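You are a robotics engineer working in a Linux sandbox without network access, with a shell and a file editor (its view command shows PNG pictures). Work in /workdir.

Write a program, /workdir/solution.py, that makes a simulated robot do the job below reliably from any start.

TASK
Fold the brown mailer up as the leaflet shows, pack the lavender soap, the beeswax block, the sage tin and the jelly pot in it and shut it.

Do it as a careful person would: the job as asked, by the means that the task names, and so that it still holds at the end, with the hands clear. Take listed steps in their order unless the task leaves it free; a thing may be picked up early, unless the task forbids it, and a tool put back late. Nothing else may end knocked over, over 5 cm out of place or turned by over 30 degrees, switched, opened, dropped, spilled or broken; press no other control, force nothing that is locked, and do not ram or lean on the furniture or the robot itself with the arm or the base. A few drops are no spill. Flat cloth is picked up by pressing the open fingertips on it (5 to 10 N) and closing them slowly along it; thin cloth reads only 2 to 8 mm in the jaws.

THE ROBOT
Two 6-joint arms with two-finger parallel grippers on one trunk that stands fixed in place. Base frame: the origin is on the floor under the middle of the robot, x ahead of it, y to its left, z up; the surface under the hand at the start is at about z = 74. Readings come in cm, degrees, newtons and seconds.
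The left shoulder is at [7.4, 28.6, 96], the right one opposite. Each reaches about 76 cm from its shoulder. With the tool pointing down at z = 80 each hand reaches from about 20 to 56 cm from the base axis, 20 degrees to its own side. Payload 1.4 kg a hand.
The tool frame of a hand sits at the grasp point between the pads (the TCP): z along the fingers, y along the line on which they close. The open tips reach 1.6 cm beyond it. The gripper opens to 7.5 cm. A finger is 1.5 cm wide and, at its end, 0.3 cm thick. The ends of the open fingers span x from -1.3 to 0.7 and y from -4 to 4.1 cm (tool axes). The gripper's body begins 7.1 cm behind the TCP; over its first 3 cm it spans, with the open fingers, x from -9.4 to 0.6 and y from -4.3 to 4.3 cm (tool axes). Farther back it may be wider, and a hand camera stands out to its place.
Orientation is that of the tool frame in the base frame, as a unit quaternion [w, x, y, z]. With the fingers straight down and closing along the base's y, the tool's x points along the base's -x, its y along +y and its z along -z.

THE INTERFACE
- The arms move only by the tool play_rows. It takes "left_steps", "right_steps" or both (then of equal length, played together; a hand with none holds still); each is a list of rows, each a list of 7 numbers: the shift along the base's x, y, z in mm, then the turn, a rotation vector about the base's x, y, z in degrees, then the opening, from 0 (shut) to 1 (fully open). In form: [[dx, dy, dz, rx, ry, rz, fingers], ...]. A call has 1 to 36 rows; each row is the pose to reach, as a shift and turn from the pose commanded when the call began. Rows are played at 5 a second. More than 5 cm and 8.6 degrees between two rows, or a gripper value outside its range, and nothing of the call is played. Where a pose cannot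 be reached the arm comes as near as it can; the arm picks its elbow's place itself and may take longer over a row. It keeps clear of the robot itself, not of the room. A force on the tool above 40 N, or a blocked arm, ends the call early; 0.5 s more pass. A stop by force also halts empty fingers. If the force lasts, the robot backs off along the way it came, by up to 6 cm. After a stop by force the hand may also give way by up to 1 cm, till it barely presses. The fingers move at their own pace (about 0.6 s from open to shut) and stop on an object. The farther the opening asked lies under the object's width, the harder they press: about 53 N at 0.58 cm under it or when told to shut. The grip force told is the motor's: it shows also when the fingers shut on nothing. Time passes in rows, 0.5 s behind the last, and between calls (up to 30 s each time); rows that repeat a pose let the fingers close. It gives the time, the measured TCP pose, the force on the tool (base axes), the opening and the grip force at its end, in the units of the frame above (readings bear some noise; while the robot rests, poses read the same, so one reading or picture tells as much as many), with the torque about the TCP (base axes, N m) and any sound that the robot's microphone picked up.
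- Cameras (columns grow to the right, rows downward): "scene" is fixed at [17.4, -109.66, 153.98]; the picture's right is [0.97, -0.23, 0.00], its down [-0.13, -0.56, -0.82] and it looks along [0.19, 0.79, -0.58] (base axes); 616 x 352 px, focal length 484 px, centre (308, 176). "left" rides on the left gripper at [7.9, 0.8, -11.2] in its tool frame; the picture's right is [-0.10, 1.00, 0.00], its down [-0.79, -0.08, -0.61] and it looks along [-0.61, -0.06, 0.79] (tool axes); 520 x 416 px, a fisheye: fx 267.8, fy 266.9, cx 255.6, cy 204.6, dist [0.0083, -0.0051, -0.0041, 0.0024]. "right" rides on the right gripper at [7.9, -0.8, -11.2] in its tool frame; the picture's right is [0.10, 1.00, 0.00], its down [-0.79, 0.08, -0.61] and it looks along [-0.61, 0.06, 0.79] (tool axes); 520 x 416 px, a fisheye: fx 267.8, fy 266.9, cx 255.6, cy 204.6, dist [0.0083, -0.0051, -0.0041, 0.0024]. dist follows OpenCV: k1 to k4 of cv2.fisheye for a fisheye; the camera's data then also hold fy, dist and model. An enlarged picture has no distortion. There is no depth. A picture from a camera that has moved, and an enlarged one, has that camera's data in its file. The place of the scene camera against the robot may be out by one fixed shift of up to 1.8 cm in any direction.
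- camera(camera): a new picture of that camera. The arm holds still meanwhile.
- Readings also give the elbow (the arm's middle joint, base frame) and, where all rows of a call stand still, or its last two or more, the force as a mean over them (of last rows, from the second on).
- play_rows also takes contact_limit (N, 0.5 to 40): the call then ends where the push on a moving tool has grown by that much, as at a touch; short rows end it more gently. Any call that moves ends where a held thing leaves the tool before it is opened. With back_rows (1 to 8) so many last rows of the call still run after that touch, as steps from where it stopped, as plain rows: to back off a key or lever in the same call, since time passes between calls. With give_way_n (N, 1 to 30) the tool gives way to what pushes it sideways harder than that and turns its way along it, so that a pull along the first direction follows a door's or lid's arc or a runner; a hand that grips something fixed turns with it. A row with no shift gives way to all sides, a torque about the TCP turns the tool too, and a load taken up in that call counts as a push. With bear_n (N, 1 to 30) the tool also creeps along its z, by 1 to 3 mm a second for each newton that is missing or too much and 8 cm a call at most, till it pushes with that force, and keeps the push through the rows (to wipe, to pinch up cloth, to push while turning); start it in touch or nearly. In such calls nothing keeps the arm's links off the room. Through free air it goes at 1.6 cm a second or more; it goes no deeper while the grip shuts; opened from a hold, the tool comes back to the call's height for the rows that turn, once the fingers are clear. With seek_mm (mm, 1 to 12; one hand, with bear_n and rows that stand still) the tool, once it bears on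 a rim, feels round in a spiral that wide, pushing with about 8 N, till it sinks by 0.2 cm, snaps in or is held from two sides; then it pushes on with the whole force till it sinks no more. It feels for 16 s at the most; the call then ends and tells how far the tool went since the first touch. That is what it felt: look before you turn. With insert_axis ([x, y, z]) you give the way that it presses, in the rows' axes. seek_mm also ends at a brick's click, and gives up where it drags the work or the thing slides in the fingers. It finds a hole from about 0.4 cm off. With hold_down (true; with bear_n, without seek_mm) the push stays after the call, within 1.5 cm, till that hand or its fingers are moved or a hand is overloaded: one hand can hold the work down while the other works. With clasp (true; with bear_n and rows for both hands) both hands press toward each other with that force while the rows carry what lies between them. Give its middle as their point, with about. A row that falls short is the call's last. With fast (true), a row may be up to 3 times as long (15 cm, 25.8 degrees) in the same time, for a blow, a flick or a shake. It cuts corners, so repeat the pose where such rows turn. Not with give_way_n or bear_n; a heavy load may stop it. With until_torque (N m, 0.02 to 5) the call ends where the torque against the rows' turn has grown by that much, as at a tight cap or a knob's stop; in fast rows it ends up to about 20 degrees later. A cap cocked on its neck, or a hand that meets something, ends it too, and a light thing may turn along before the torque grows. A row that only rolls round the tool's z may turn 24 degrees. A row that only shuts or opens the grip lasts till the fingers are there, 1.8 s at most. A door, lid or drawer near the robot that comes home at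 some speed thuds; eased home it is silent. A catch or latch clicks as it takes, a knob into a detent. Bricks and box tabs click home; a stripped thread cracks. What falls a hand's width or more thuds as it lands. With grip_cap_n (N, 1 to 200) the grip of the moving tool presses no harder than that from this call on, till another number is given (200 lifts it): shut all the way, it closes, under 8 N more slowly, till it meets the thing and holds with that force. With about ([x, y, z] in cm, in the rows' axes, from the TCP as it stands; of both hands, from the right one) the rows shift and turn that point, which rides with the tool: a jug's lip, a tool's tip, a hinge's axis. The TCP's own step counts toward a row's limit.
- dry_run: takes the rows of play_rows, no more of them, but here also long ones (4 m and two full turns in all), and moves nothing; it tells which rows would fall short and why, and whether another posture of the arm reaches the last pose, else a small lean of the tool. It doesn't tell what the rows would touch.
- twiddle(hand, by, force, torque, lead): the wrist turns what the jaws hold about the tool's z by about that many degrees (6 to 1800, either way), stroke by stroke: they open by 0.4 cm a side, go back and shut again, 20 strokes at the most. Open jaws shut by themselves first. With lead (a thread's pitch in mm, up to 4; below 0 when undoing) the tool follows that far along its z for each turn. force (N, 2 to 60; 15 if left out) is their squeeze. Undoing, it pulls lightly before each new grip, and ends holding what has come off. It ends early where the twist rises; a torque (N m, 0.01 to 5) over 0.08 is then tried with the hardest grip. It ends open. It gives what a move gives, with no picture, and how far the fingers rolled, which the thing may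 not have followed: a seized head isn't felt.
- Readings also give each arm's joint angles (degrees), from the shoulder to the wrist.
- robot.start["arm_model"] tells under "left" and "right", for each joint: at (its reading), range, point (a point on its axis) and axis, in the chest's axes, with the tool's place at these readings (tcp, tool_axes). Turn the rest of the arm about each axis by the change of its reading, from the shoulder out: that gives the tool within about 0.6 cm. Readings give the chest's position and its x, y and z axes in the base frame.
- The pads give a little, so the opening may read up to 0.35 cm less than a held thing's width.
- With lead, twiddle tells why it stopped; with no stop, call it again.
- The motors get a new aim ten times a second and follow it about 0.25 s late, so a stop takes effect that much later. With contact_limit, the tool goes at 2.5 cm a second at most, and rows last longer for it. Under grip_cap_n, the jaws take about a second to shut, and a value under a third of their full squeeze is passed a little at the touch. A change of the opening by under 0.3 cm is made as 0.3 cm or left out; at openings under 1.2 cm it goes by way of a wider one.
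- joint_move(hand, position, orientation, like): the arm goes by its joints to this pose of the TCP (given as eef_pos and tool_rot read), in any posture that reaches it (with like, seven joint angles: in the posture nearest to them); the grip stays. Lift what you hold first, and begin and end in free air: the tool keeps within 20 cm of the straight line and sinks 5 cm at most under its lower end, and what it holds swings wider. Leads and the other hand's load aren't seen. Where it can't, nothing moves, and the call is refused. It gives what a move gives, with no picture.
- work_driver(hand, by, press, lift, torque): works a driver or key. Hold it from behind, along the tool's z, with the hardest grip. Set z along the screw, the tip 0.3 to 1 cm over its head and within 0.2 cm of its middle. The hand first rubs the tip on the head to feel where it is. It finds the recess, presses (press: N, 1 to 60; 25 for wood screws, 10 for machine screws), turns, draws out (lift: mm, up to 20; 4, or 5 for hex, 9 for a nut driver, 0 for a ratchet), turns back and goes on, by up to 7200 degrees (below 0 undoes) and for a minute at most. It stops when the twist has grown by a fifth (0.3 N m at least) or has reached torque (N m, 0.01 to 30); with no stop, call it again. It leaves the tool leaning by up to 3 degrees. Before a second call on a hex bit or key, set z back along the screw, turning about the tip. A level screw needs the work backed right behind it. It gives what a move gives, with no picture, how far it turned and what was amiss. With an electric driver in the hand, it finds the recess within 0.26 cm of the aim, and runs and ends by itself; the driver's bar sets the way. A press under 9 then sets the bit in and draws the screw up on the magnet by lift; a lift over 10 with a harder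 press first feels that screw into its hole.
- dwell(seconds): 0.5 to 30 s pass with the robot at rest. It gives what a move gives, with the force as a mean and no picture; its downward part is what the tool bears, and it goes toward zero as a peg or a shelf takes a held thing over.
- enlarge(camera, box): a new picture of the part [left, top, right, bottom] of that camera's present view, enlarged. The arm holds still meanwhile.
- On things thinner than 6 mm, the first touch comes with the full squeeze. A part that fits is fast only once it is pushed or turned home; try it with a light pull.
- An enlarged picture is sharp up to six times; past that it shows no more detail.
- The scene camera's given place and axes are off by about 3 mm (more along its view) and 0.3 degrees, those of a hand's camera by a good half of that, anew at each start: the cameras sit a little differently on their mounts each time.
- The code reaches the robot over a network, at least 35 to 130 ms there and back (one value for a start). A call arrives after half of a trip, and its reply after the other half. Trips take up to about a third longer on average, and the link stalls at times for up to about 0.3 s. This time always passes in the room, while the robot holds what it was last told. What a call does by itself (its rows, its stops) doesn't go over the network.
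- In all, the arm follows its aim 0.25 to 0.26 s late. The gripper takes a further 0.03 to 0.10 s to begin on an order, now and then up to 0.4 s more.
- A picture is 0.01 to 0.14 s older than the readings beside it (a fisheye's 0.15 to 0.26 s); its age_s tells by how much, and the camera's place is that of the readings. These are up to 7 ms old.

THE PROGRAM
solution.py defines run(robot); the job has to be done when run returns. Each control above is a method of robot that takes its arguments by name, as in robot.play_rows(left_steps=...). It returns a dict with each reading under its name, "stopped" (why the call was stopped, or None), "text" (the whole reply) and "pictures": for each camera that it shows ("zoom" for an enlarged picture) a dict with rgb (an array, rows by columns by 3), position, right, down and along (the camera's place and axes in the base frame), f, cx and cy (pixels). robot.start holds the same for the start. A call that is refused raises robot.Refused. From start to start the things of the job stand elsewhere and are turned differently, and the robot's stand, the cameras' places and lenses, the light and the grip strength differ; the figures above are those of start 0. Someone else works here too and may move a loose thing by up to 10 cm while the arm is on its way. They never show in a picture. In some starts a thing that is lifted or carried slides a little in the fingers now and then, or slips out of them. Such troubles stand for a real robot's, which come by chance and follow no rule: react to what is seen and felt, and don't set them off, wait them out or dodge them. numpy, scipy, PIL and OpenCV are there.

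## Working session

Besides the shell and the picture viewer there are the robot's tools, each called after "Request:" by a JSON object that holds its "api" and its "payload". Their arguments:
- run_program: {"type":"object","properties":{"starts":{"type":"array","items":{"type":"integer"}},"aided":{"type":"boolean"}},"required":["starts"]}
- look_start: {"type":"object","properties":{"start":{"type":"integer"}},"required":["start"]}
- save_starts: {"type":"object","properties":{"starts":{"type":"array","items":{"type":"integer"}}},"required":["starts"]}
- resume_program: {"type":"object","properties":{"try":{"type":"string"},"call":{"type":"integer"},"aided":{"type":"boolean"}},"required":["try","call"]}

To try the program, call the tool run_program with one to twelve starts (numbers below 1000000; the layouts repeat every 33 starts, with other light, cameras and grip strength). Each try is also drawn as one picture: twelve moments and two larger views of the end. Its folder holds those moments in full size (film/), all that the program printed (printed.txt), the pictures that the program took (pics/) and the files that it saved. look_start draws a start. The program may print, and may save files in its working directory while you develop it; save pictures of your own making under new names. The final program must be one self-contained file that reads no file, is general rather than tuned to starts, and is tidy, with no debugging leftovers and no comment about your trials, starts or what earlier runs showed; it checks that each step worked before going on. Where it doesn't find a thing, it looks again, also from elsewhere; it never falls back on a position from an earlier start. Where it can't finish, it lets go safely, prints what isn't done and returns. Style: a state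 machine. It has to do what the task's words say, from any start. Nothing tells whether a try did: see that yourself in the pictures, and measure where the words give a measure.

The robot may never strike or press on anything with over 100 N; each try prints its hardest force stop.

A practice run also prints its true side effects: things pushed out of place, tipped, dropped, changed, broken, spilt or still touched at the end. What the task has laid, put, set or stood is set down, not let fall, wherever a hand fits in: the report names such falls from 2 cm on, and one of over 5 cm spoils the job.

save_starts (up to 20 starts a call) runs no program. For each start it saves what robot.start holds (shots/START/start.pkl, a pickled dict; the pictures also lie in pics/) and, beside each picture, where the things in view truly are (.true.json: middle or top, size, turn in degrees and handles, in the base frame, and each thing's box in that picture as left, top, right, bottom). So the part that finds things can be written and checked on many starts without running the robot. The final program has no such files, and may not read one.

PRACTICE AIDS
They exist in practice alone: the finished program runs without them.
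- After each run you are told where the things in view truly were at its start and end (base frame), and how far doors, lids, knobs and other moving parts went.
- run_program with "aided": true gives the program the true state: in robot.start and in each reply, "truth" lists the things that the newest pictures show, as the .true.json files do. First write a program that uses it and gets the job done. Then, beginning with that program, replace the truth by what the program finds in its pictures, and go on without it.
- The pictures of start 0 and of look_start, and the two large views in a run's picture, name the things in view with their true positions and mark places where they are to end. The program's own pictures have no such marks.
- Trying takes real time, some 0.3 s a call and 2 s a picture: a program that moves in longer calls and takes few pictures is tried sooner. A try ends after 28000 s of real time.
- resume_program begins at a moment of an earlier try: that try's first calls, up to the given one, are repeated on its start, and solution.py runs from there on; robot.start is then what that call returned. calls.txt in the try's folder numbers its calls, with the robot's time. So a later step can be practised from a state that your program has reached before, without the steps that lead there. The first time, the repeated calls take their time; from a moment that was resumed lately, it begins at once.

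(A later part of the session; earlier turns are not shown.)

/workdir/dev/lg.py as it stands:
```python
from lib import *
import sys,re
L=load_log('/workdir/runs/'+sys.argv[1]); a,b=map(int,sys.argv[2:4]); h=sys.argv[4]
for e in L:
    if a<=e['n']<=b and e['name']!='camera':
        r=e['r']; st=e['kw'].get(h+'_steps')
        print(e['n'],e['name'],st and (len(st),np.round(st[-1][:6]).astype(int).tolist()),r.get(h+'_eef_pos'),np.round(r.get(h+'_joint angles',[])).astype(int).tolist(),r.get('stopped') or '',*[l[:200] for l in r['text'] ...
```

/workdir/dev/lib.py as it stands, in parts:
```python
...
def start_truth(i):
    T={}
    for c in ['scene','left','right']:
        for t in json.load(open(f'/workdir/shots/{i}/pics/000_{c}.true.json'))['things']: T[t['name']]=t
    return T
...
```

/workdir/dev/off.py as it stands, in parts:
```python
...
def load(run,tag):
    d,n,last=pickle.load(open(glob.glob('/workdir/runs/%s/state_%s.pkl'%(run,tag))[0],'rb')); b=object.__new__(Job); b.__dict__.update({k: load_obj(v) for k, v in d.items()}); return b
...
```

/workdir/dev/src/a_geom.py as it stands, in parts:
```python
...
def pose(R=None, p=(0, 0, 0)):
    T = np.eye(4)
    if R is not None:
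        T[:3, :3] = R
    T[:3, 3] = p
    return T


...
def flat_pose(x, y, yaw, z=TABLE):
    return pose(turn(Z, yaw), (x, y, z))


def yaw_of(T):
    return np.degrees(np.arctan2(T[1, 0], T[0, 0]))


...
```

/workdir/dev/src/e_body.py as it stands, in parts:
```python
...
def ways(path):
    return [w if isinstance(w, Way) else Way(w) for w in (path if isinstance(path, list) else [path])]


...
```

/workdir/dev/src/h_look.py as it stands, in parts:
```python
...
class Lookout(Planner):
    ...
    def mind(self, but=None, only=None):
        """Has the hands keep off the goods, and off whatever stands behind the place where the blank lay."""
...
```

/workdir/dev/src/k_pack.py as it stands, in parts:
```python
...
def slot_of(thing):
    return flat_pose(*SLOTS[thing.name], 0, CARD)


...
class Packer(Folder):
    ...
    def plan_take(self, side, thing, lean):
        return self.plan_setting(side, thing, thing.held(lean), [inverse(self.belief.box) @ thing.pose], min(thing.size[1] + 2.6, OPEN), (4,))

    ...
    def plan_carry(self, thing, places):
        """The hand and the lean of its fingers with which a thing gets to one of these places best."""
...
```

View /workdir/dev/m.png

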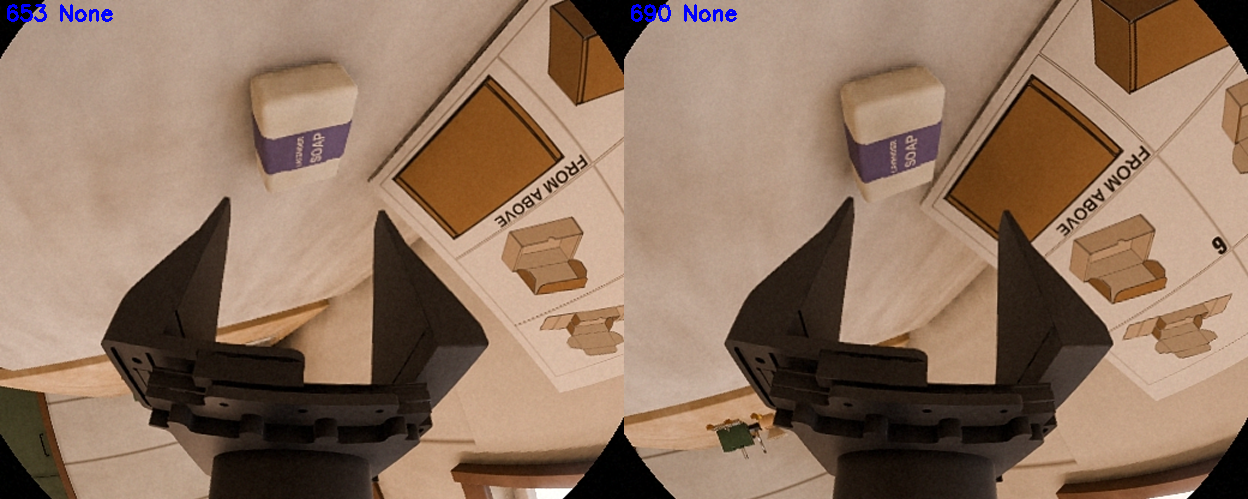

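```bash
cd /workdir/dev; cat off.py | head -80; cat r.sh; python3 - <<'E'
import json,glob,numpy as np
rows=[]
for s in range(33):
    d={}
    for f in glob.glob(f'/workdir/shots/{s}/pics/*.true.json')+glob.glob(f'/workdir/shots/{s}/*.true.json'):
        J=json.load(open(f))
        L=J if isinstance(J,list) else J.get('things',J)
        for t in (L if isinstance(L,list) else L.values()):
            if isinstance(t,dict): d[t.get('name')]=t
    if s==0: print(list(d), list(d.values())[0])
    print(s,' | '.join(f"{k.split()[-1]} {np.round((t.get('middle') or t.get('top') or t.get('centre'))[:2]).astype(int)} {t.get('turn')}" for k,t in d.items() if k and k.split()[-1] in('soap','block','tin','pot')))
E
```

```text
from lib import *
import base64,zlib,time
for f in ('x_base.py','x_t.py'): exec(open(f).read())
np.set_printoptions(precision=1,suppress=True,linewidth=200)
VERBOSE=[False]
def say(*a):
    if VERBOSE[0]: print(*a)
def offline(k,tag,cls=None):
    d,n,last=pickle.load(open(rundir(k)+'/state_%s.pkl'%tag,'rb')); b=object.__new__(cls or Hands); b.__dict__.update({k: load_obj(v) for k, v in d.items()})
    if not hasattr(b,'cloud'): b.cloud=np.array([[200.,0,0]]); b.holder=None; b.most=dict.fromkeys(NAMES,0.); b.keep=.66
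    return b
def explain(b,c,**kw):
    for st,i in zip(c.stations,c.picks):
        Q,room=b.belief.postures(c.side,b.belief.box@st.poses[i:i+1]); C,r=arm_balls(b.belief,c.side,Q,st.grip); need=room_needed(st.grip,len(r))
        f=np.minimum(cKDTree(b.mailer(st.folds,st.spare)).query(C[0])[0]-.14,C[0,:,2]-TABLE)-r; k=np.argmin(np.where(need>0,f/np.maximum(need,.01),99))
        br=b.arms[c.side].braced(Q,b.belief.box[:3,:3]@st.push); C2=np.concatenate([C,arm_balls(b.belief,c.side,br,st.grip)[0]],1); r2=np.r_[r,r]
        print('   ',*['%s %d'%(a,x) for a,x in st.folds.items() if abs(x-b.belief.angles[a])>3],describe(st.poses[i]),'q',Q[0].round().astype(int),'room %d'%room[0],'free %.1f/%.1f at'%(f[k],need[k]),apply(inverse(b.belief.box),C[0,k]),'plate %.1f'%room_to_plate(C2,r2)[0],'arm %.1f'%room_between(C2,r2,kw['others'])[0] if 'others' in kw else '','dis %.1f cost %.1f'%(st.dislike[i],b.awkwardness(c.side,st,wanted=np.arange(len(st.poses))==i,**kw)[i]))
def table(b,c,labels,**kw):
    C=np.array([b.awkwardness(c.side,st,**kw) for st in c.stations]).T
    R=np.array([b.belief.postures(c.side,b.belief.box@st.poses)[1] for st in c.stations]).T
    for l,row,r in zip(labels,C,R):
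        if np.isfinite(row).sum()>=len(row)//2-1: print(l,' '.join('%5.1f'%x if np.isfinite(x) else ('  j%2d'%min(-q,99) if q<=3 else '  hit') for x,q in zip(row,r)))
class Fake:
    def __init__(s,i): s.start=load_start(i); s.n=0; s.last=s.start
def fresh(i,cls=None):
    b=(cls or Hands)(Fake(i)); T=start_truth(i); b.belief.box=true_box(T); b.things=make_things()
    for g in b.things:
        t=T.get(g.name)
        if t: g.pose=flat_pose(*t['centre'][:2],t['yaw'])
    return b
def load(run,tag):
    d,n,last=pickle.load(open(glob.glob('/workdir/runs/%s/state_%s.pkl'%(run,tag))[0],'rb')); b=object.__new__(Job); b.__dict__.update({k: load_obj(v) for k, v in d.items()}); return b
def free(b):
    for g in b.things: g.pose=None
    b.far_end=b.mailer()[:,0].max(); b.mind()
def put(b,side,T,width=0):
    a=b.arms[side]; a.q=b.posture(side,b.belief.box@T); a.aim=a.q.copy(); a.push=np.zeros(3); a.width=a.grip=width
def draw_thing(im,view,camera,g,P,k,col):
    for p in view.project(apply(inverse(camera)@P,g.edges[:,0])): cv2.circle(im,tuple((p*k).astype(int)),1,col,-1)
def render(b,side,angles=None,extra=None,k=1.0):
    v=b.lenses[side]; cam=b.here(side)@b.mounts[side]; poses=panel_poses(angles or b.belief.angles); im=np.full((v.height,v.width,3),230,np.uint8)
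    yy,xx=np.mgrid[0:v.height:2,0:v.width:2]; rays=v.rays(np.c_[xx.ravel(),yy.ravel()]); w,d=first_hit(poses,cam[:3,3],apply(cam,rays))
    col=np.array([[60,110,170]])*np.array([.55+.45*abs(poses[n][:3,2]@unit([.3,.5,.8])) for n in NAMES])[:,None]; col[NAMES.index('tuck')]=(60,160,60)
    c=np.where(w[:,None]<0,230,col[w])
    for h in SIDES:
        B=hand_balls(b.arms[h].width)[0]; C=apply(inverse(cam)@b.here(h),B[:,:3])
        for p,r in zip(C,B[:,3]):
            t=rays@p; hit=(p@p-t*t<r*r)&(t<d)&(t>3); c[hit]=50
    return cv2.resize(c.reshape(*yy.shape,3).astype(np.uint8),None,fx=2*k,fy=2*k)
#!/bin/bash
# runs a snippet (stdin) with off.py loaded
cd /workdir/dev; (echo "exec(open('off.py').read())"; cat) > /workdir/dev/_r$$.py; OMP_NUM_THREADS=1 python3 _r$$.py 2>&1 | cut -c1-${1:-200} | tail -n ${2:-70}; rm _r$$.py
['brown mailer', 'lavender soap', 'brown mailer inside', 'beeswax block', 'sage tin', 'jelly pot', 'brown mailer right front ear', 'brown mailer front wall', 'brown mailer left front ear', 'brown mailer left inner wall', 'brown mailer left wall top', 'brown mailer right outer wall', 'brown mailer left outer wall', 'brown mailer right wall top', 'brown mailer right inner wall', 'brown mailer right back ear'] {'name': 'brown mailer', 'centre': [39.7, -10.4, 74.1], 'size': [19.6, 12.3, 0.3], 'yaw': -72.0, 'tilt': 0, 'foot_top_z': [74.0, 74.3], 'box': [106, 126, 239, 224]}
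0 soap [ 48 -37] None | block [29 24] None | tin [48 27] None | pot [ 33 -30] None
1 soap [ 64 -29] None | block [60 27] None | tin [56 45] None | pot [ 35 -33] None
2 soap [ 62 -26] None | block [34 19] None | tin [42 32] None | pot [ 50 -39] None
3 soap [ 53 -24] None | block [30 34] None | tin [60 22] None | pot [ 35 -25] None
4 soap [ 52 -26] None | block [57 26] None | tin [36 28] None | pot [ 41 -36] None
5 soap [ 62 -34] None | block [69 11] None | tin [38 23] None | pot [ 38 -37] None
6 soap [ 31 -41] None | block [65 16] None | tin [56 15] None | pot [ 58 -30] None
7 soap [ 52 -28] None | block [51 22] None | tin [26 39] None | pot [ 23 -29] None
8 soap [ 54 -36] None | block [59 21] None | tin [35 27] None | pot [ 36 -32] None
9 soap [ 48 -24] None | block [64 29] None | tin [37 48] None | pot [55 -7] None
10 soap [ 60 -22] None | block [54 28] None | tin [23 25] None | pot [ 25 -32] None
11 soap [ 59 -25] None | block [42 31] None | tin [33 32] None | pot [ 50 -32] None
12 soap [ 51 -15] None | block [48 33] None | tin [26 39] None | pot [ 21 -24] None
13 soap [ 57 -31] None | block [40 29] None | tin [30 25] None | pot [ 51 -39] None
14 soap [ 60 -13] None | block [50 40] None | tin [41 39] None | pot [ 49 -30] None
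15 soap [ 55 -24] None | block [43 37] None | tin [65 21] None | pot [ 64 -22] None
16 soap [ 60 -34] None | block [52 20] None | tin [37 20] None | pot [ 47 -43] None
17 soap [ 63 -26] None | block [51 27] None | tin [33 27] None | pot [ 36 -35] None
18 soap [ 34 -33] None | block [43 35] None | tin [31 23] None | pot [ 24 -25] None
19 soap [ 66 -16] None | block [47 25] None | tin [29 30] None | pot [ 46 -28] None
20 soap [ 63 -34] None | block [43 20] None | tin [63 20] None | pot [ 54 -29] None
21 soap [ 51 -42] None | block [52 15] None | tin [56 25] None | pot [ 40 -43] None
22 soap [ 46 -19] None | block [35 43] None | tin [68 22] None | pot [ 60 -24] None
23 soap [ 26 -41] None | block [40 26] None | tin [30 12] None | pot [ 44 -43] None
24 soap [ 50 -34] None | block [52 13] None | tin [31 21] None | pot [ 41 -40] None
25 soap [ 26 -21] None | block [49 40] None | tin [27 44] None | pot [ 34 -27] None
26 soap [ 62 -20] None | block [41 28] None | tin [58 33] None | pot [ 47 -32] None
27 soap [ 44 -35] None | block [52 25] None | tin [35 32] None | pot [ 65 -23] None
28 soap [ 49 -32] None | block [50 26] None | tin [23 34] None | pot [ 65 -26] None
29 soap [ 38 -22] None | block [37 30] None | tin [43 41] None | pot [ 27 -23] None
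30 soap [ 48 -18] None | block [27 44] None | tin [56 32] None | pot [ 57 -14] None
31 soap [ 42 -30] None | block [50 39] None | tin [59 27] None | pot [ 54 -29] None
32 soap [ 63 -28] None | block [47 24] None | tin [32 29] None | pot [ 39 -44] None
```

```bash
cd /workdir/dev; cat src/f_plan.py | sed -n 150,341p
```

```text
            for path in sorted(theirs, key=lambda path: np.abs(path[-1] - aim).sum())[:2]:
                if self.free(aim, path[-1]):
                    whole = mine[-1] + path[::-1]
                    return self.shortened(whole if attempt % 2 == 0 else whole[::-1])
        return None

    def shortened(self, path):
        for _ in range(2):
            path = [a + s * (b - a) for a, b in zip(path, path[1:]) for s in (0, 0.5)] + [path[-1]]
            short, i = [path[0]], 0
            while i < len(path) - 1:
                i = next((j for j in range(len(path) - 1, i + 1, -1) if self.free(path[i], path[j])), i + 1)
                short.append(path[i])
            path = short
        return path


# ---------------------------------------------------------------- choosing how a hand stands

AWKWARD = 3.0
NOTHING = np.zeros((0, 4))
EYE, SIGHT = np.array([7.9, 0, -11.2]), unit([-0.3, 0, 1])


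def hand(tip, along, back):
    """Tool pose with the fingers' ends at tip, pointing along, the camera's side towards back."""
    z = unit(along)
    x = unit(np.asarray(back, float) - z * np.dot(back, z))
    return pose(np.array([x, np.cross(z, x), z]).T, np.asarray(tip, float) - TIP * z)


def pad(tip, along, back, push, width):
    """The same for the open finger whose inner face leads in the direction of push."""
    T = hand(tip, along, back)
    return T @ pose(p=np.sign(T[:3, 1] @ push) * width / 2 * Y)


def drawn_back(T, distance):
    return T @ pose(p=-distance * Z)


def leaning(towards, degrees):
    """Finger direction: down, leaning by degrees towards a heading."""
    return heading(towards) * np.sin(np.radians(degrees)) - Z * np.cos(np.radians(degrees))


def slanting(ahead, left):
    """Finger direction: down, leaning by these degrees towards x and towards y."""
    return unit([np.tan(np.radians(ahead)), np.tan(np.radians(left)), -1])


def make_attitudes():
    """Turns of a hand: fingers down or leaning by up to 70 degrees, rolled in steps of 20."""
    return np.array([turn(heading(towards + 90), -lean) @ turn(Z, back) @ np.diag([1.0, -1, -1])
                     for lean in range(0, 71, 10)
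                     for towards in np.linspace(0, 360, max(1, round(36 * np.sin(np.radians(lean)))), endpoint=False)
                     for back in range(0, 360, 20)])


ATTITUDES = make_attitudes()


def touching(point, towards, attitudes=ATTITUDES):
    """Poses, one for each attitude, in which the shut fingertips touch this point as they push towards a direction."""
    poses = np.tile(np.eye(4), (len(attitudes), 1, 1))
    slopes = towards @ attitudes[:, :, :2]
    corner = np.einsum('nij,nj->ni', attitudes[:, :, :2], np.clip(8 * slopes, -1, 1) * (0.6, 0.3))
    poses[:, :3, :3] = attitudes
    poses[:, :3, 3] = point - corner - TIP * attitudes[:, :, 2]
    return poses


def viewing(point, distance, attitudes=ATTITUDES):
    """Poses, one for each attitude, in which the hand's camera has a free view of a point."""
    poses = np.tile(np.eye(4), (len(attitudes), 1, 1))
    poses[:, :3, :3] = attitudes
    poses[:, :3, 3] = point - attitudes @ (EYE + distance * SIGHT)
    return poses


class Station:
    """Poses (mailer frame) among which a hand is to choose at one point of its way. folds: the fold angles that
    will have changed by then; spare: the panels that the hand is to touch there; place: where the mailer will have got to."""

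    def __init__(self, poses, grip=0.0, push=(0, 0, 0), folds=None, spare=(), dislike=0.0, place=None):
        self.poses, self.grip, self.push, self.place = np.array(poses), grip, np.array(push, float), place
        self.folds, self.spare, self.dislike = folds or {}, spare, dislike + np.zeros(len(poses))

    def way(self, i):
        return Way(self.poses[i], self.grip, self.push)


class Course:
    """The pose that a hand has chosen at each of its stations, and the greatest awkwardness among them."""

    def __init__(self, side, stations, picks, cost):
        self.side, self.stations, self.picks, self.cost = side, stations, picks, cost
        self.ways = [station.way(i) for station, i in zip(stations, picks)]


class Planner(Body):
    """Chooses poses and routes that keep clear of the mailer, the other things and the robot."""

    def __init__(self, robot):
        super().__init__(robot)
        self.cloud = np.array([[200.0, 0, 0]])

    def balls(self, side, Q=None, width=None):
        arm = self.arms[side]
        Q = np.vstack([arm.q, arm.braced(arm.aim, arm.push)]) if Q is None else Q
        centres, radii = arm_balls(self.belief, side, Q, arm.width if width is None else width)
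        balls = np.c_[centres.reshape(-1, 3), np.tile(radii, len(centres))]
        return balls[balls[:, 3] > 0.5]

    def swept(self, course):
        """Balls that fill the room which an arm takes up along its course."""
        box, balls = self.belief.box, []
        for way in course.ways:
            q = self.belief.postures(course.side, box @ way.T[None])[0]
            balls.append(self.balls(course.side, np.vstack([q, self.arms[course.side].braced(q, box[:3, :3] @ way.push)]), way.grip))
        balls = np.vstack(balls)
        return balls[np.unique(np.round(balls * (1, 1, 1, 10)), axis=0, return_index=True)[1]]

    def mailer(self, folds=None, spare=(), place=None):
        return mailer_points(self.belief.box if place is None else place, {**self.belief.angles, **(folds or {})},
                             [name for name in NAMES if name not in spare])

    def wake(self, course):
        """Points that fill the room through which the card swings along a course."""
        marks = [{**self.belief.angles, **station.folds} for station in course.stations]
        points = np.vstack([self.mailer({name: a[name] + s * (b[name] - a[name]) for name in a})
                            for a, b in zip(marks, marks[1:]) if a != b for s in np.linspace(0, 1, 7)] + [self.mailer()])
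        return points[np.unique(np.round(points) @ (1, 1e3, 1e6), return_index=True)[1]]

    def awkwardness(self, side, station, others=NOTHING, cloud=NOTHING[:, :3], wanted=True):
        """For each pose of a station, a cost that grows as it nears the joints' ends, the things, the robot or other balls."""
        arm, box = self.arms[side], self.belief.box if station.place is None else station.place
        Q, room = self.belief.postures(side, box @ station.poses)
        braced = arm.braced(Q, box[:3, :3] @ station.push)
        room = np.minimum(room, arm.chain.room(braced) + 2)
        total = np.full(len(Q), np.inf)
        i = np.flatnonzero((room > 3) & np.isfinite(station.dislike) & wanted)
        if not len(i):
            return total
        centres, radii = arm_balls(self.belief, side, Q[i], station.grip)
        need = room_needed(station.grip, len(radii))
        k = need > 0
        card = tree_of(np.vstack([self.mailer(station.folds, station.spare, box), cloud]))
        free = np.minimum(room_to(card, centres[:, k], radii[k] + CARD / 2, 2 * need[k]), centres[:, k, 2] - TABLE - radii[k])
        cost = penalty(room[i] / 14) + penalty((free / need[k]).min(axis=1)) + station.dislike[i]
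        keep = cost < max(cost.min(), AWKWARD) + 2
        i, cost, centres = i[keep], cost[keep], centres[keep]
        free = room_to(tree_of(self.cloud), centres, radii)
        cost += penalty((free / np.maximum(need, 0.4)).min(axis=1))
        centres, radii = np.concatenate([centres, arm_balls(self.belief, side, braced[i], station.grip)[0]], axis=1), np.r_[radii, radii]
        cost += penalty((room_to_plate(centres, radii) - self.plate_margin) / 2)
        for part in np.array_split(np.argsort(cost), 1 + len(i) * len(others) // 200000):
            if cost[part[0]] < total.min():
                total[i[part]] = cost[part] + penalty((room_between(centres[part], radii, others) - 1.5) / 3)
        return total

    def plan_rigid(self, side, stations, **surroundings):
        """The course that takes the same pose of each station, with the least awkwardness."""
        costs = []
        for station in stations:
            costs.append(self.awkwardness(side, station, wanted=np.isfinite(costs[-1]) if costs else True, **surroundings))
        best = int(np.argmin(np.mean(costs, axis=0) + np.max(costs, axis=0)))
        return Course(side, stations, [best] * len(stations), max(cost[best] for cost in costs))

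    def plan_supple(self, side, stations, **surroundings):
        """The course with the least awkwardness and turning in all."""
        costs = [self.awkwardness(side, station, **surroundings) for station in stations]
        usable = [np.argsort(cost)[:max(1, min(500, np.isfinite(cost).sum()))] for cost in costs]
        quats = [Rot.from_matrix(station.poses[i, :3, :3]).as_quat() for station, i in zip(stations, usable)]
        total, came = costs[0][usable[0]], []
        for k in range(1, len(stations)):
            turned = 2 * np.degrees(np.arccos(np.minimum(np.abs(quats[k - 1] @ quats[k].T), 1)))
            paths = total[:, None] + (turned / 32) ** 2 + np.maximum(turned - 35, 0)
            came.append(paths.argmin(axis=0))
            total = paths.min(axis=0) + costs[k][usable[k]]
        chain = [int(total.argmin())]
        for step in reversed(came):
            chain.insert(0, step[chain[0]])
        picks = [i[k] for i, k in zip(usable, chain)]
        return Course(side, stations, picks, max(total.min() / len(stations), *(cost[i] for cost, i in zip(costs, picks))))

    def route(self, side, way, load=None):
        """Postures that take one tool through free air to a pose (base frame); None if no way is found."""
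        arm = self.arms[side]
        width = max(arm.grip if way.grip is None else way.grip, arm.width)
        route = Route(self.belief, side, width, np.vstack([self.cloud, self.mailer()]), self.balls(OTHER[side]), load)
        return route.find(arm.aim, self.posture(side, way.T))
```

```bash
cd /workdir/dev; ls /workdir/runs/098_start85/ | grep state | tr '\n' ' '; ./r.sh 200 80 <<'E'
b=load('098_start85',590)
for s in range(33):
    T=start_truth(s); out=[]
    for g in b.things:
        t=T.get(g.name); g.pose=flat_pose(*t['centre'][:2],t['yaw'])
    for g in b.things[2:]:
        if g.pose[0,3]<56: continue
        b.mind(but=g)
        side,lean=b.plan_carry(g,[slot_of(g)])
        if side is None: out.append(f'{g.name} {g.pose[:2,3].round()} NONE'); continue
        c=b.plan_take(side,g,lean); P=b.belief.box@c.ways[0].T
        out.append(f'{g.name} {g.pose[:2,3].round()} yaw {yaw_of(g.pose):.0f} {side} lean {lean} tilt {np.degrees(np.arcsin(P[2,1])):.0f} cost {c.cost:.1f}')
    if out: print(s,' | '.join(out))
E
```

```text
state_0.pkl state_125.pkl state_14.pkl state_149.pkl state_170.pkl state_184.pkl state_237.pkl state_278.pkl state_302.pkl state_314.pkl state_336.pkl state_351.pkl state_367.pkl state_386.pkl state_407.pkl state_41.pkl state_424.pkl state_447.pkl state_479.pkl state_509.pkl state_537.pkl state_564.pkl state_590.pkl state_619.pkl state_647.pkl state_669.pkl state_67.pkl state_707.pkl state_733.pkl state_744.pkl state_89.pkl 1 lavender soap [ 64. -29.] yaw -145 right lean 35 tilt 0 cost 0.0 | beeswax block [60. 27.] yaw 84 left lean 35 tilt -12 cost 0.4
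2 lavender soap [ 62. -26.] yaw -52 right lean 35 tilt -0 cost 0.0
4 beeswax block [57. 26.] yaw 178 left lean 35 tilt 0 cost 0.0
5 lavender soap [ 62. -34.] yaw 167 right lean 35 tilt 0 cost 0.0 | beeswax block [69. 11.] yaw 4 left lean 40 tilt 0 cost 0.3
6 beeswax block [65. 16.] yaw -134 left lean 45 tilt -6 cost 0.2
8 beeswax block [59. 21.] yaw -122 left lean 35 tilt 0 cost 0.1
9 beeswax block [64. 29.] yaw 8 left lean 35 tilt 0 cost 0.0
10 lavender soap [ 60. -22.] yaw 106 right lean 35 tilt 6 cost 0.1
11 lavender soap [ 59. -25.] yaw 170 right lean 35 tilt 0 cost 0.0
13 lavender soap [ 57. -31.] yaw -87 right lean 35 tilt -0 cost 0.1
14 lavender soap [ 60. -13.] yaw 84 right lean 35 tilt -6 cost 0.1
16 lavender soap [ 60. -34.] yaw -179 right lean 35 tilt 0 cost 0.0
17 lavender soap [ 63. -26.] yaw 121 right lean 35 tilt 6 cost 0.1
19 lavender soap [ 66. -16.] yaw 107 right lean 25 tilt 17 cost 0.9
20 lavender soap [ 63. -34.] yaw -49 right lean 35 tilt -0 cost 0.0
26 lavender soap [ 62. -20.] yaw 170 right lean 35 tilt 0 cost 0.0
32 lavender soap [ 63. -28.] yaw 70 right lean 35 tilt -6 cost 0.1
```

```bash
cd /workdir/dev; cat src/h_look.py
```

```text
# ---------------------------------------------------------------- moving about and looking

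SURVEY = (42, 2), (34, 30), (56, 28)
WIDER_SURVEY = (24, 46), (46, 48), (62, 12), (30, 14)


class Lookout(Planner):
    """Moves the hands in the mailer's frame, and keeps track of the mailer and the goods."""

    def __init__(self, robot):
        super().__init__(robot)
        self.things = make_things()
        self.busy = set()
        self.lenses = {side: View(robot.start['pictures'][side]) for side in SIDES}
        self.mounts = {side: inverse(self.arms[side].read_pose) @ self.lenses[side].read_pose for side in SIDES}
        self.far_end = 58.0
        self.mind()

    def here(self, side):
        return inverse(self.belief.box) @ self.tool(side)

    def meant(self, side):
        return inverse(self.belief.box) @ self.aimed(side)

    def tip(self, side):
        return apply(self.here(side), TIP * Z)

    def go(self, paths, **options):
        return self.move({side: [way.carried(self.belief.box) for way in ways(path)] for side, path in paths.items()}, **options)

    def grip(self, side, width, **options):
        """Opens or shuts the fingers and waits till they stand still."""
        for _ in range(4):
            before = self.arms[side].width
            self.go({side: Way(self.meant(side), width)}, hold=3, **options)
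            if abs(self.arms[side].width - width) < 0.35 or abs(self.arms[side].width - before) < 0.05:
                return

    def bring(self, side, way, load=None):
        """Takes a hand to a pose through free air; the other hand makes room if it is idle."""
        way, other = way.carried(self.belief.box), OTHER[side]
        centres, radii = arm_balls(self.belief, side, self.posture(side, way.T), OPEN)
        if room_between(centres, radii, self.balls(other))[0] < 5:
            self.retire(other)
        path = self.route(side, way, load)
        if path is None and other not in self.busy:
            self.retire(other)
            path = self.route(side, way, load)
        if path is None or not self.follow(side, path, self.arms[side].grip if way.grip is None else way.grip):
            raise Trouble(f'the {side} hand did not get to {np.round(way.T[:3, 3], 1)}')

    def retire(self, side, may_yield=True):
        """Takes an idle hand out of the way; if the other one hems it in, that goes first."""
        s = SIGN[side]
        way = Way(hand((31, 32 * s, TABLE + 22), leaning(-50 * s, 28), heading(150 * s)))
        if side not in self.busy and gap(way.T, self.aimed(side))[0] > 1.5:
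            path = self.route(side, way)
            if path is None and may_yield:
                self.retire(OTHER[side], False)
                path = self.route(side, way)
            if path is None or not self.follow(side, path, 0):
                raise Trouble(f'the {side} hand cannot get out of the way')

    def reach_for(self, side, T):
        """Moves a hand straight towards a pose, as far as the arm reaches."""
        start = self.meant(side)
        for s in np.linspace(1, 0.1, 10):
            with contextlib.suppress(Trouble):
                return self.go({side: blend(start, T, s)}, speed=1.5)

    def mind(self, but=None, only=None):
        """Has the hands keep off the goods, and off whatever stands behind the place where the blank lay."""
        goods = [thing.points() for thing in (self.things if only is None else only) if thing.pose is not None and thing is not but]
        behind = np.array([(self.far_end + 2 + 0.6 * z, y, TABLE + z) for y in range(-34, 35, 2) for z in range(0, 30, 2)])
        for thing in self.things:
            if thing.pose is not None:
                behind = behind[np.linalg.norm(behind - thing.pose[:3, 3], axis=1) > 8]
        self.cloud = np.vstack([behind] + goods)

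    def sight(self, shot):
        return shot['view'], self.belief.tool(shot['side'], shot['q']) @ shot['mount']

    def overlook(self, side, point, distance, slant=0):
        """A picture from above a point (base frame), or from so many degrees off the vertical."""
        poses = viewing(np.array(point, float), distance)
        moved = np.abs(self.belief.postures(side, poses)[0] - self.arms[side].q).max(axis=1)
        off = np.degrees(np.arccos(-(ATTITUDES @ SIGHT)[:, 2])) - slant
        course = self.plan_rigid(side, [Station(inverse(self.belief.box) @ poses, dislike=(off / 36) ** 2 + moved / 300)])
        if course.cost < AWKWARD:
            self.bring(side, course.ways[0])
        return self.shoot(side)

    def doubt(self):
        """Allows that the mailer has slid a little, and that the folds last worked on did not come out as expected."""
        self.belief.nudged(1.2, 4)
        self.belief.loosen([name for name, doubt in self.belief.doubts.items() if doubt > 6.5], 35)
        self.belief.loosen([name for name, angle in self.belief.angles.items() if abs(angle) > 5], 6)

    def glance(self, side):
        """Looks at the mailer from where a hand is; gives the picture, or None if that does not show it about where it was."""
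        shot = self.shoot(side)
        share = self.digest(shot)
        if share is None or share >= FOUND:
            return shot
        self.doubt()
        return shot if (self.digest(shot, SURE) or 0) >= SURE else None

    def watch(self, side):
        shot = self.glance(side)
        if not shot:
            raise Trouble('the mailer is not where it was')
        return shot

    def arrive(self, side, way):
        """Takes a hand to a pose and looks at the mailer from there, or from above if it shows badly from there."""
        self.bring(side, way)
        self.settle([side])
        if not self.glance(side):
            if (self.digest(self.overlook(side, self.belief.box[:3, 3], 32, 25), SURE) or 0) < SURE:
                raise Trouble('the mailer is not where it was')
            self.bring(side, way)
            self.settle([side])

    def locate_mailer(self, shots, shift, degrees):
        """Searches these pictures for the mailer; tells whether it was found."""
        before = self.belief.copy()
        if shift:
            self.belief.box = search_mailer([self.sight(shot) for shot in shots], self.belief.angles, self.belief.box, shift, degrees)
        self.belief.forget_place(2.0, 4.0)
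        if max(self.digest(shot) or 0 for shot in shots) > SURE:
            return True
        self.belief = before
        return False

    def locate_goods(self, shots):
        """Takes each missing thing to lie where these pictures agree best that it does."""
        for thing in reversed(self.things):
            if thing.pose is None:
                taken = np.array([other.pose[:3, 3] for other in self.things if other.pose is not None] + [0 * Z])
                found = [(place, score) for shot in shots for place, score in thing.sightings(*self.sight(shot))
                         if cdist([place[:3, 3]], taken).min() > 3.2]
                if found:
                    places, scores = map(np.array, zip(*found))
                    votes = (cdist(places[:, :2, 3], places[:, :2, 3]) < 4.5) * scores ** 2
                    near = votes[votes.sum(axis=1).argmax()]
                    if near.sum() > thing.least ** 2:
                        thing.pose = flat_pose(*(near @ places[:, :2, 3] / near.sum()), yaw_of(places[near.argmax()]))

    def clearness(self, side, T, name, angle):
        """How much a hand's camera would tell of a fold."""
        view, camera, angles = self.lenses[side], T @ self.mounts[side], {**self.belief.angles, name: angle}
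        edges = visible_edges(view, camera, angles)
        edges = subset(edges, edges['pixel'][:, 1] < 160 + 1.4 * np.abs(edges['pixel'][:, 0] - view.centre[0]))
        balls = self.balls(OTHER[side])
        centres = apply(inverse(self.belief.box @ camera), balls[:, :3])
        along = np.clip(edges['point'] @ centres.T / dots(edges['point'], edges['point'])[:, None], 0, 1)
        edges = subset(edges, (np.linalg.norm(along[..., None] * edges['point'][:, None] - centres, axis=2) > balls[:, 3] + 0.5).all(axis=1))
        slopes = np.minimum(np.abs(edge_slopes(view, camera, angles, edges)[1][:, NAMES.index(name)]), 1)
        return slopes ** 2 @ np.where(edges['outline'], 1, 0.4) * min(edges['outline'].sum() / 80, 1)

    def vantage(self, side, name, used):
        """A pose from which a fold shows well, unlike those that were used."""
        angle = self.belief.angles[name]
        middle = apply(panel_poses(self.belief.angles)[name], PANEL_POINTS[name].mean(axis=0))
        station = Station(viewing(middle, 25))
        cost = self.awkwardness(side, station, self.balls(OTHER[side]))
        cost += np.abs(self.belief.postures(side, self.belief.box @ station.poses)[0] - self.arms[side].q).max(axis=1) / 200
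        cost += 3 * (tree_of(self.mailer()).query(apply(self.belief.box, station.poses[:, :3, 3]))[0] < 5)
        for T in used:
            cost += 3 * (ATTITUDES @ SIGHT @ (T[:3, :3] @ SIGHT) > 0.9)
        order = np.argsort(cost)[:max(1, (cost < 1.3).sum())]
        picks = order[np.unique(np.round(3.5 * ATTITUDES[order] @ SIGHT), axis=0, return_index=True)[1]]
        return station.poses[min(picks, key=lambda i: cost[i] - sum(np.log(0.3 + self.clearness(side, station.poses[i], name, a))
                                                                    for a in (angle, angle - 20)))]

    def inspect(self, side, name):
        """Measures a fold, from new places till a picture agrees with what was expected or with another picture."""
        guesses, used, misses = [(self.belief.angles[name], np.clip(1.5 * self.belief.doubts[name], 6, 15))], [], 0
        for _ in range(4):
            used.append(self.vantage(side, name, used))
            self.bring(side, Way(used[-1], 0))
            self.belief.expect(name, guesses[0][0], 35)
            misses += not self.glance(side)
            if misses > 1:
                raise Trouble('the mailer is not where it was')
            angle = self.belief.angles[name]
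            if self.belief.doubts[name] < 6:
                if any(abs(angle - guess) < within for guess, within in guesses):
                    return angle
                guesses.append((angle, 6))
        self.belief.expect(name, guesses[-1][0], 8)
        return guesses[-1][0]
```

```bash
cd /workdir/dev; cat sl.py | head -30; python3 sl.py 098_start94:722:780 | cut -c1-230
```

```text
exec(open('off.py').read())
# shut trace: sl.py run:from:to
for a in sys.argv[1:]:
    run,x,y=a.split(':'); A={}; M=None; L=load_log('/workdir/runs/'+run)
    E=[e for e in L if int(x)<=e['n']<=int(y) and e['name']=='play_rows']
    h=max(SIDES,key=lambda s:sum(s+'_steps' in e['kw'] for e in E)); print('==',a,h); last=None
    for e in L:
        m,t=truth_of(e['r']); A.update(t); M=m or M
        if int(x)<=e['n']<=int(y) and e['name']=='play_rows' and h+'_steps' in e['kw']:
            P=panel_poses(A); p=apply(P['tuck'],(29.85,0,0)); r=e['r']
            B=flat_pose(*M['centre'][:2],M['yaw']+90); q=r[h+'_tool_rot']; T=inverse(B)@pose(Rot.from_quat([*q[1:],q[0]]).as_matrix(),r[h+'_eef_pos']); w=r[h+'_width']
            lo,hi=sorted(apply(T,[(0,s*w/2,TIP) for s in (-1,1)]),key=lambda t:t[0])
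            if A['lid']>15: print(e['n'],'lid %d tuck %d'%(A['lid'],A['tuck']),'edge %.1f %.1f'%(p[0],p[2]),'w %d %d'%(A['wingL'],A['wingR']),'box %.1f %.1f %d t%d'%(*M['centre'][:2],M['yaw']+90,M['tilt']),'lo',lo,'g',w,np.round(r.get(h+'_force')))
== 098_start94:722:780 right
738 lid 15 tuck 86 edge -2.8 16.7 w 96 93 box 40.9 0.3 0 t0 lo [-1.2 -1.6 17.2] g 5.28 [-4. -3.  3.]
741 lid 19 tuck 103 edge -2.8 14.7 w 96 93 box 40.9 0.3 0 t0 lo [-1.4 -1.7 15.8] g 5.28 [-4. -2.  4.]
744 lid 18 tuck 127 edge -1.1 13.2 w 95 93 box 40.9 0.3 0 t0 lo [-0.5 -1.8 14.4] g 3.7 [-3. -2.  3.]
747 lid 19 tuck 128 edge -1.1 13.0 w 95 93 box 40.9 0.3 0 t0 lo [-1.3 -1.7 13.2] g 4.62 [1. 1. 6.]
750 lid 28 tuck 133 edge -1.6 11.7 w 95 93 box 40.9 0.3 0 t0 lo [-2.  -1.5 11.7] g 4.65 [2. 2. 6.]
753 lid 41 tuck 132 edge -2.7 9.7 w 95 93 box 40.9 0.3 0 t0 lo [-3.1 -1.5 10.1] g 4.65 [2. 2. 5.]
756 lid 50 tuck 131 edge -3.2 8.4 w 95 93 box 40.9 0.3 0 t0 lo [-3.6 -1.5  8.9] g 4.65 [2. 3. 4.]
759 lid 58 tuck 131 edge -3.4 7.0 w 95 93 box 40.9 0.3 0 t0 lo [-3.9 -1.5  7.7] g 4.65 [2. 2. 2.]
762 lid 64 tuck 130 edge -3.5 6.0 w 95 93 box 40.9 0.3 0 t0 lo [-4.  -1.5  6.7] g 4.65 [2. 2. 2.]
765 lid 68 tuck 139 edge -2.7 5.8 w 95 93 box 40.7 0.2 0 t0 lo [-3.3 -1.5  6.7] g 3.86 [0. 0. 2.]
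768 lid 67 tuck 138 edge -2.8 5.9 w 95 93 box 40.7 0.2 0 t0 lo [-3.5 -1.4  6.7] g 3.96 [3. 2. 0.]
771 lid 73 tuck 101 edge -6.0 4.1 w 95 93 box 39.7 -0.2 -2 t0 lo [-6.9 -1.6  7.8] g 6.24 [-2. -2. 17.]
773 lid 66 tuck 103 edge -6.0 5.5 w 96 93 box 39.7 -0.2 -2 t0 lo [-6.8 -1.7  9.4] g 6.24 [-0.  0. -1.]
777 lid 28 tuck 172 edge 2.0 11.7 w 93 93 box 38.0 -1.4 -32 t8 lo [ 0.2 -4.3 16.4] g 0.43 [ 3. -0.  4.]
```

```bash
cd /workdir/dev; python3 sm.py 098 | cut -c1-230
```

```text
098_46 r ok 15/88:5.6 17/101:5.6 21/115:4.9 22/124:4.9 30/128:4.9 40/129:4.9 47/129:4.9 54/129:4.9 61/128:4.9 62/128:4.9 91.0
098_66 l ok 13/77:5.0 15/88:5.0 18/101:4.7 18/122:3.9 25/136:3.9 33/136:4.3 42/134:4.8 49/134:4.8 56/134:4.8 62/134:4.8 66/137:4.5 88.2 88.3
098_67 l ok 15/75:5.2 18/86:4.9 21/103:4.9 19/117:4.3 25/133:4.2 32/135:4.6 41/133:4.9 48/135:4.9 48/134:4.9 57/134:4.9 64/133:4.9 65/133:4.9 88.0 88.2
098_73 r ok 12/76:5.2 16/88:5.2 17/104:4.9 17/118:4.2 22/131:4.2 32/134:4.7 41/134:4.7 48/134:4.7 56/134:4.7 64/133:4.7 91.0
098_75 r ok 13/76:5.7 15/89:5.7 20/104:5.7 25/115:5.0 30/115:5.0 34/115:4.8 42/115:4.8 52/115:4.7 58/115:4.8 64/115:4.8 68/115:4.8 74/100:6.4 91.4
098_82 r ok 14/78:5.2 14/93:4.9 15/107:4.6 14/116:4.0 21/128:4.2 33/131:4.5 44/132:4.6 52/132:4.6 59/131:4.6 66/131:4.6 67/131:4.6 91.0
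098_86 r ok 14/77:5.1 14/86:4.8 16/98:4.8 19/115:4.1 32/115:4.1 36/115:4.1 44/115:4.1 51/115:4.1 57/115:4.1 63/115:4.1 69/115:4.1 91.0 91.1
098_92 l ok 12/78:5.1 16/91:5.1 18/109:4.8 16/119:4.2 22/132:4.6 29/133:4.6 43/132:4.7 55/130:4.7 60/130:4.7 66/130:4.7 69/138:3.9 91.0
098_94 r BAD 15/86:5.3 19/103:5.3 18/127:3.7 19/128:4.6 28/133:4.7 41/132:4.7 50/131:4.7 58/131:4.7 64/130:4.7 68/139:3.9 67/138:4.0 73/101:6.2 66/103:6.2 13/172:0.4 28/172:0.4
```

```bash
cd /workdir/dev; ls /workdir/runs/098_start94/ | grep shot_7[6-9] | tr '\n' ' '; python3 lg.py 098_start94 764 790 right | cut -c1-220; cat sh.py
```

```text
shot_760.pkl shot_761.pkl shot_763.pkl shot_764.pkl shot_769.pkl shot_770.pkl shot_776.pkl shot_778.pkl shot_786.pkl shot_789.pkl shot_797.pkl 765 play_rows (2, [-3, 0, 0, 0, -4, 0]) [37.99, -1.71, 83.06] [53, 26, 0, 118, 4, 111, -43] stopped in row 2 (right hand): the held thing left the tool; the commanded pose is now the measured one right joints allow a tur
766 joint_move None [38.03, -1.69, 83.16] [53, 26, 0, 118, 4, 111, -43] 
767 joint_move None [38.07, -1.73, 83.16] [53, 26, 0, 118, 4, 111, -43] 
768 play_rows (10, [-14, -5, -6, -1, 3, 0]) [37.9, -1.67, 83.12] [54, 26, 0, 118, 3, 111, -43]  right joints allow a turn about the tool's z of: [170.0, -70.0]
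771 play_rows (20, [-32, -9, -37, -2, 38, 0]) [35.83, -1.97, 83.54] [45, 35, 0, 92, 44, 85, -42]  right joints allow a turn about the tool's z of: [170.0, -70.0]
772 dwell None [35.84, -1.96, 83.52] [45, 35, 0, 92, 44, 85, -42] 
773 play_rows (9, [26, 11, 69, 3, -6, 0]) [35.89, -2.08, 84.98] [45, 34, 0, 89, 49, 84, -43]  right joints allow a turn about the tool's z of: [170.0, -70.0]
774 play_rows (11, [62, -77, 27, 39, 8, 10]) [44.48, -7.98, 91.58] [16, 31, 0, 88, 52, 37, -83]  right joints allow a turn about the tool's z of: [210.0, -30.0]
775 joint_move None [44.67, -7.84, 91.76] [16, 31, 0, 88, 51, 36, -83] 
777 play_rows (13, [-114, 22, -19, -7, -9, -52]) [35.01, -6.01, 91.43] [46, -5, 0, 142, -10, 98, -20]  right joints allow a turn about the tool's z of: [130.0, -100.0]
779 joint_move None [35.07, -6.03, 91.47] [46, -5, 0, 142, -11, 99, -18] 
780 play_rows None [35.07, -6.03, 91.47] [46, -5, 0, 142, -11, 99, -18]  left joints allow a turn about the tool's z of: [140.0, -110.0]
781 joint_move None [35.24, -6.16, 91.52] [46, -5, 0, 142, -11, 99, -19] 
782 play_rows (6, [-49, -33, 57, 1, 0, -1]) [29.59, -10.05, 95.11] [48, -25, 0, 144, 11, 101, -17]  right joints allow a turn about the tool's z of: [140.0, -100.0]
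783 play_rows None [29.53, -10.12, 95.12] [48, -25, 0, 144, 11, 101, -16]  left joints allow a turn about the tool's z of: [70.0, -170.0]
784 play_rows (12, [1, -234, 5, 8, 41, -20]) [31.21, -33.19, 97.32] [-18, -10, 0, 116, 60, 64, -41]  right joints allow a turn about the tool's z of: [170.0, -70.0]
785 play_rows None [31.08, -33.1, 97.4] [-18, -10, 0, 116, 61, 64, -42]  left joints allow a turn about the tool's z of: [30.0, -210.0]
787 play_rows None [31.05, -33.09, 97.39] [-18, -10, 0, 116, 61, 64, -42]  left joints allow a turn about the tool's z of: [80.0, -170.0]
788 play_rows (16, [82, 238, -21, -26, -26, 85]) [37.41, -10.26, 95.39] [36, 8, 0, 103, 52, 82, -81]  right joints allow a turn about the tool's z of: [210.0, -30.0]
790 joint_move None [37.61, -10.09, 95.47] [36, 8, 0, 103, 52, 82, -81] 
# sh.py run_start n n n : overlay of the posterior (green) on shots -> m.png
from off import *
import sys
ims=[]
for n in sys.argv[2:]:
    s=load_shot('/workdir/runs/%s/shot_%s.pkl'%(sys.argv[1],n)); B,share=observe(s['belief'],s)
    im=show_look(B,s,1.2); cv2.putText(im,'%s %s'%(n,share and round(share,2)),(5,20),0,.7,(255,0,0),2); ims.append(im)
cols=min(3,len(ims)); ims+=[0*ims[0]]*(-len(ims)%cols)
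cv2.imwrite('m.png',np.vstack([np.hstack(ims[i:i+cols]) for i in range(0,len(ims),cols)]))
```

```bash
cd /workdir/dev; python3 sh.py 098_start94 763 764 769 770 776 778
```

```text
(no output)
```

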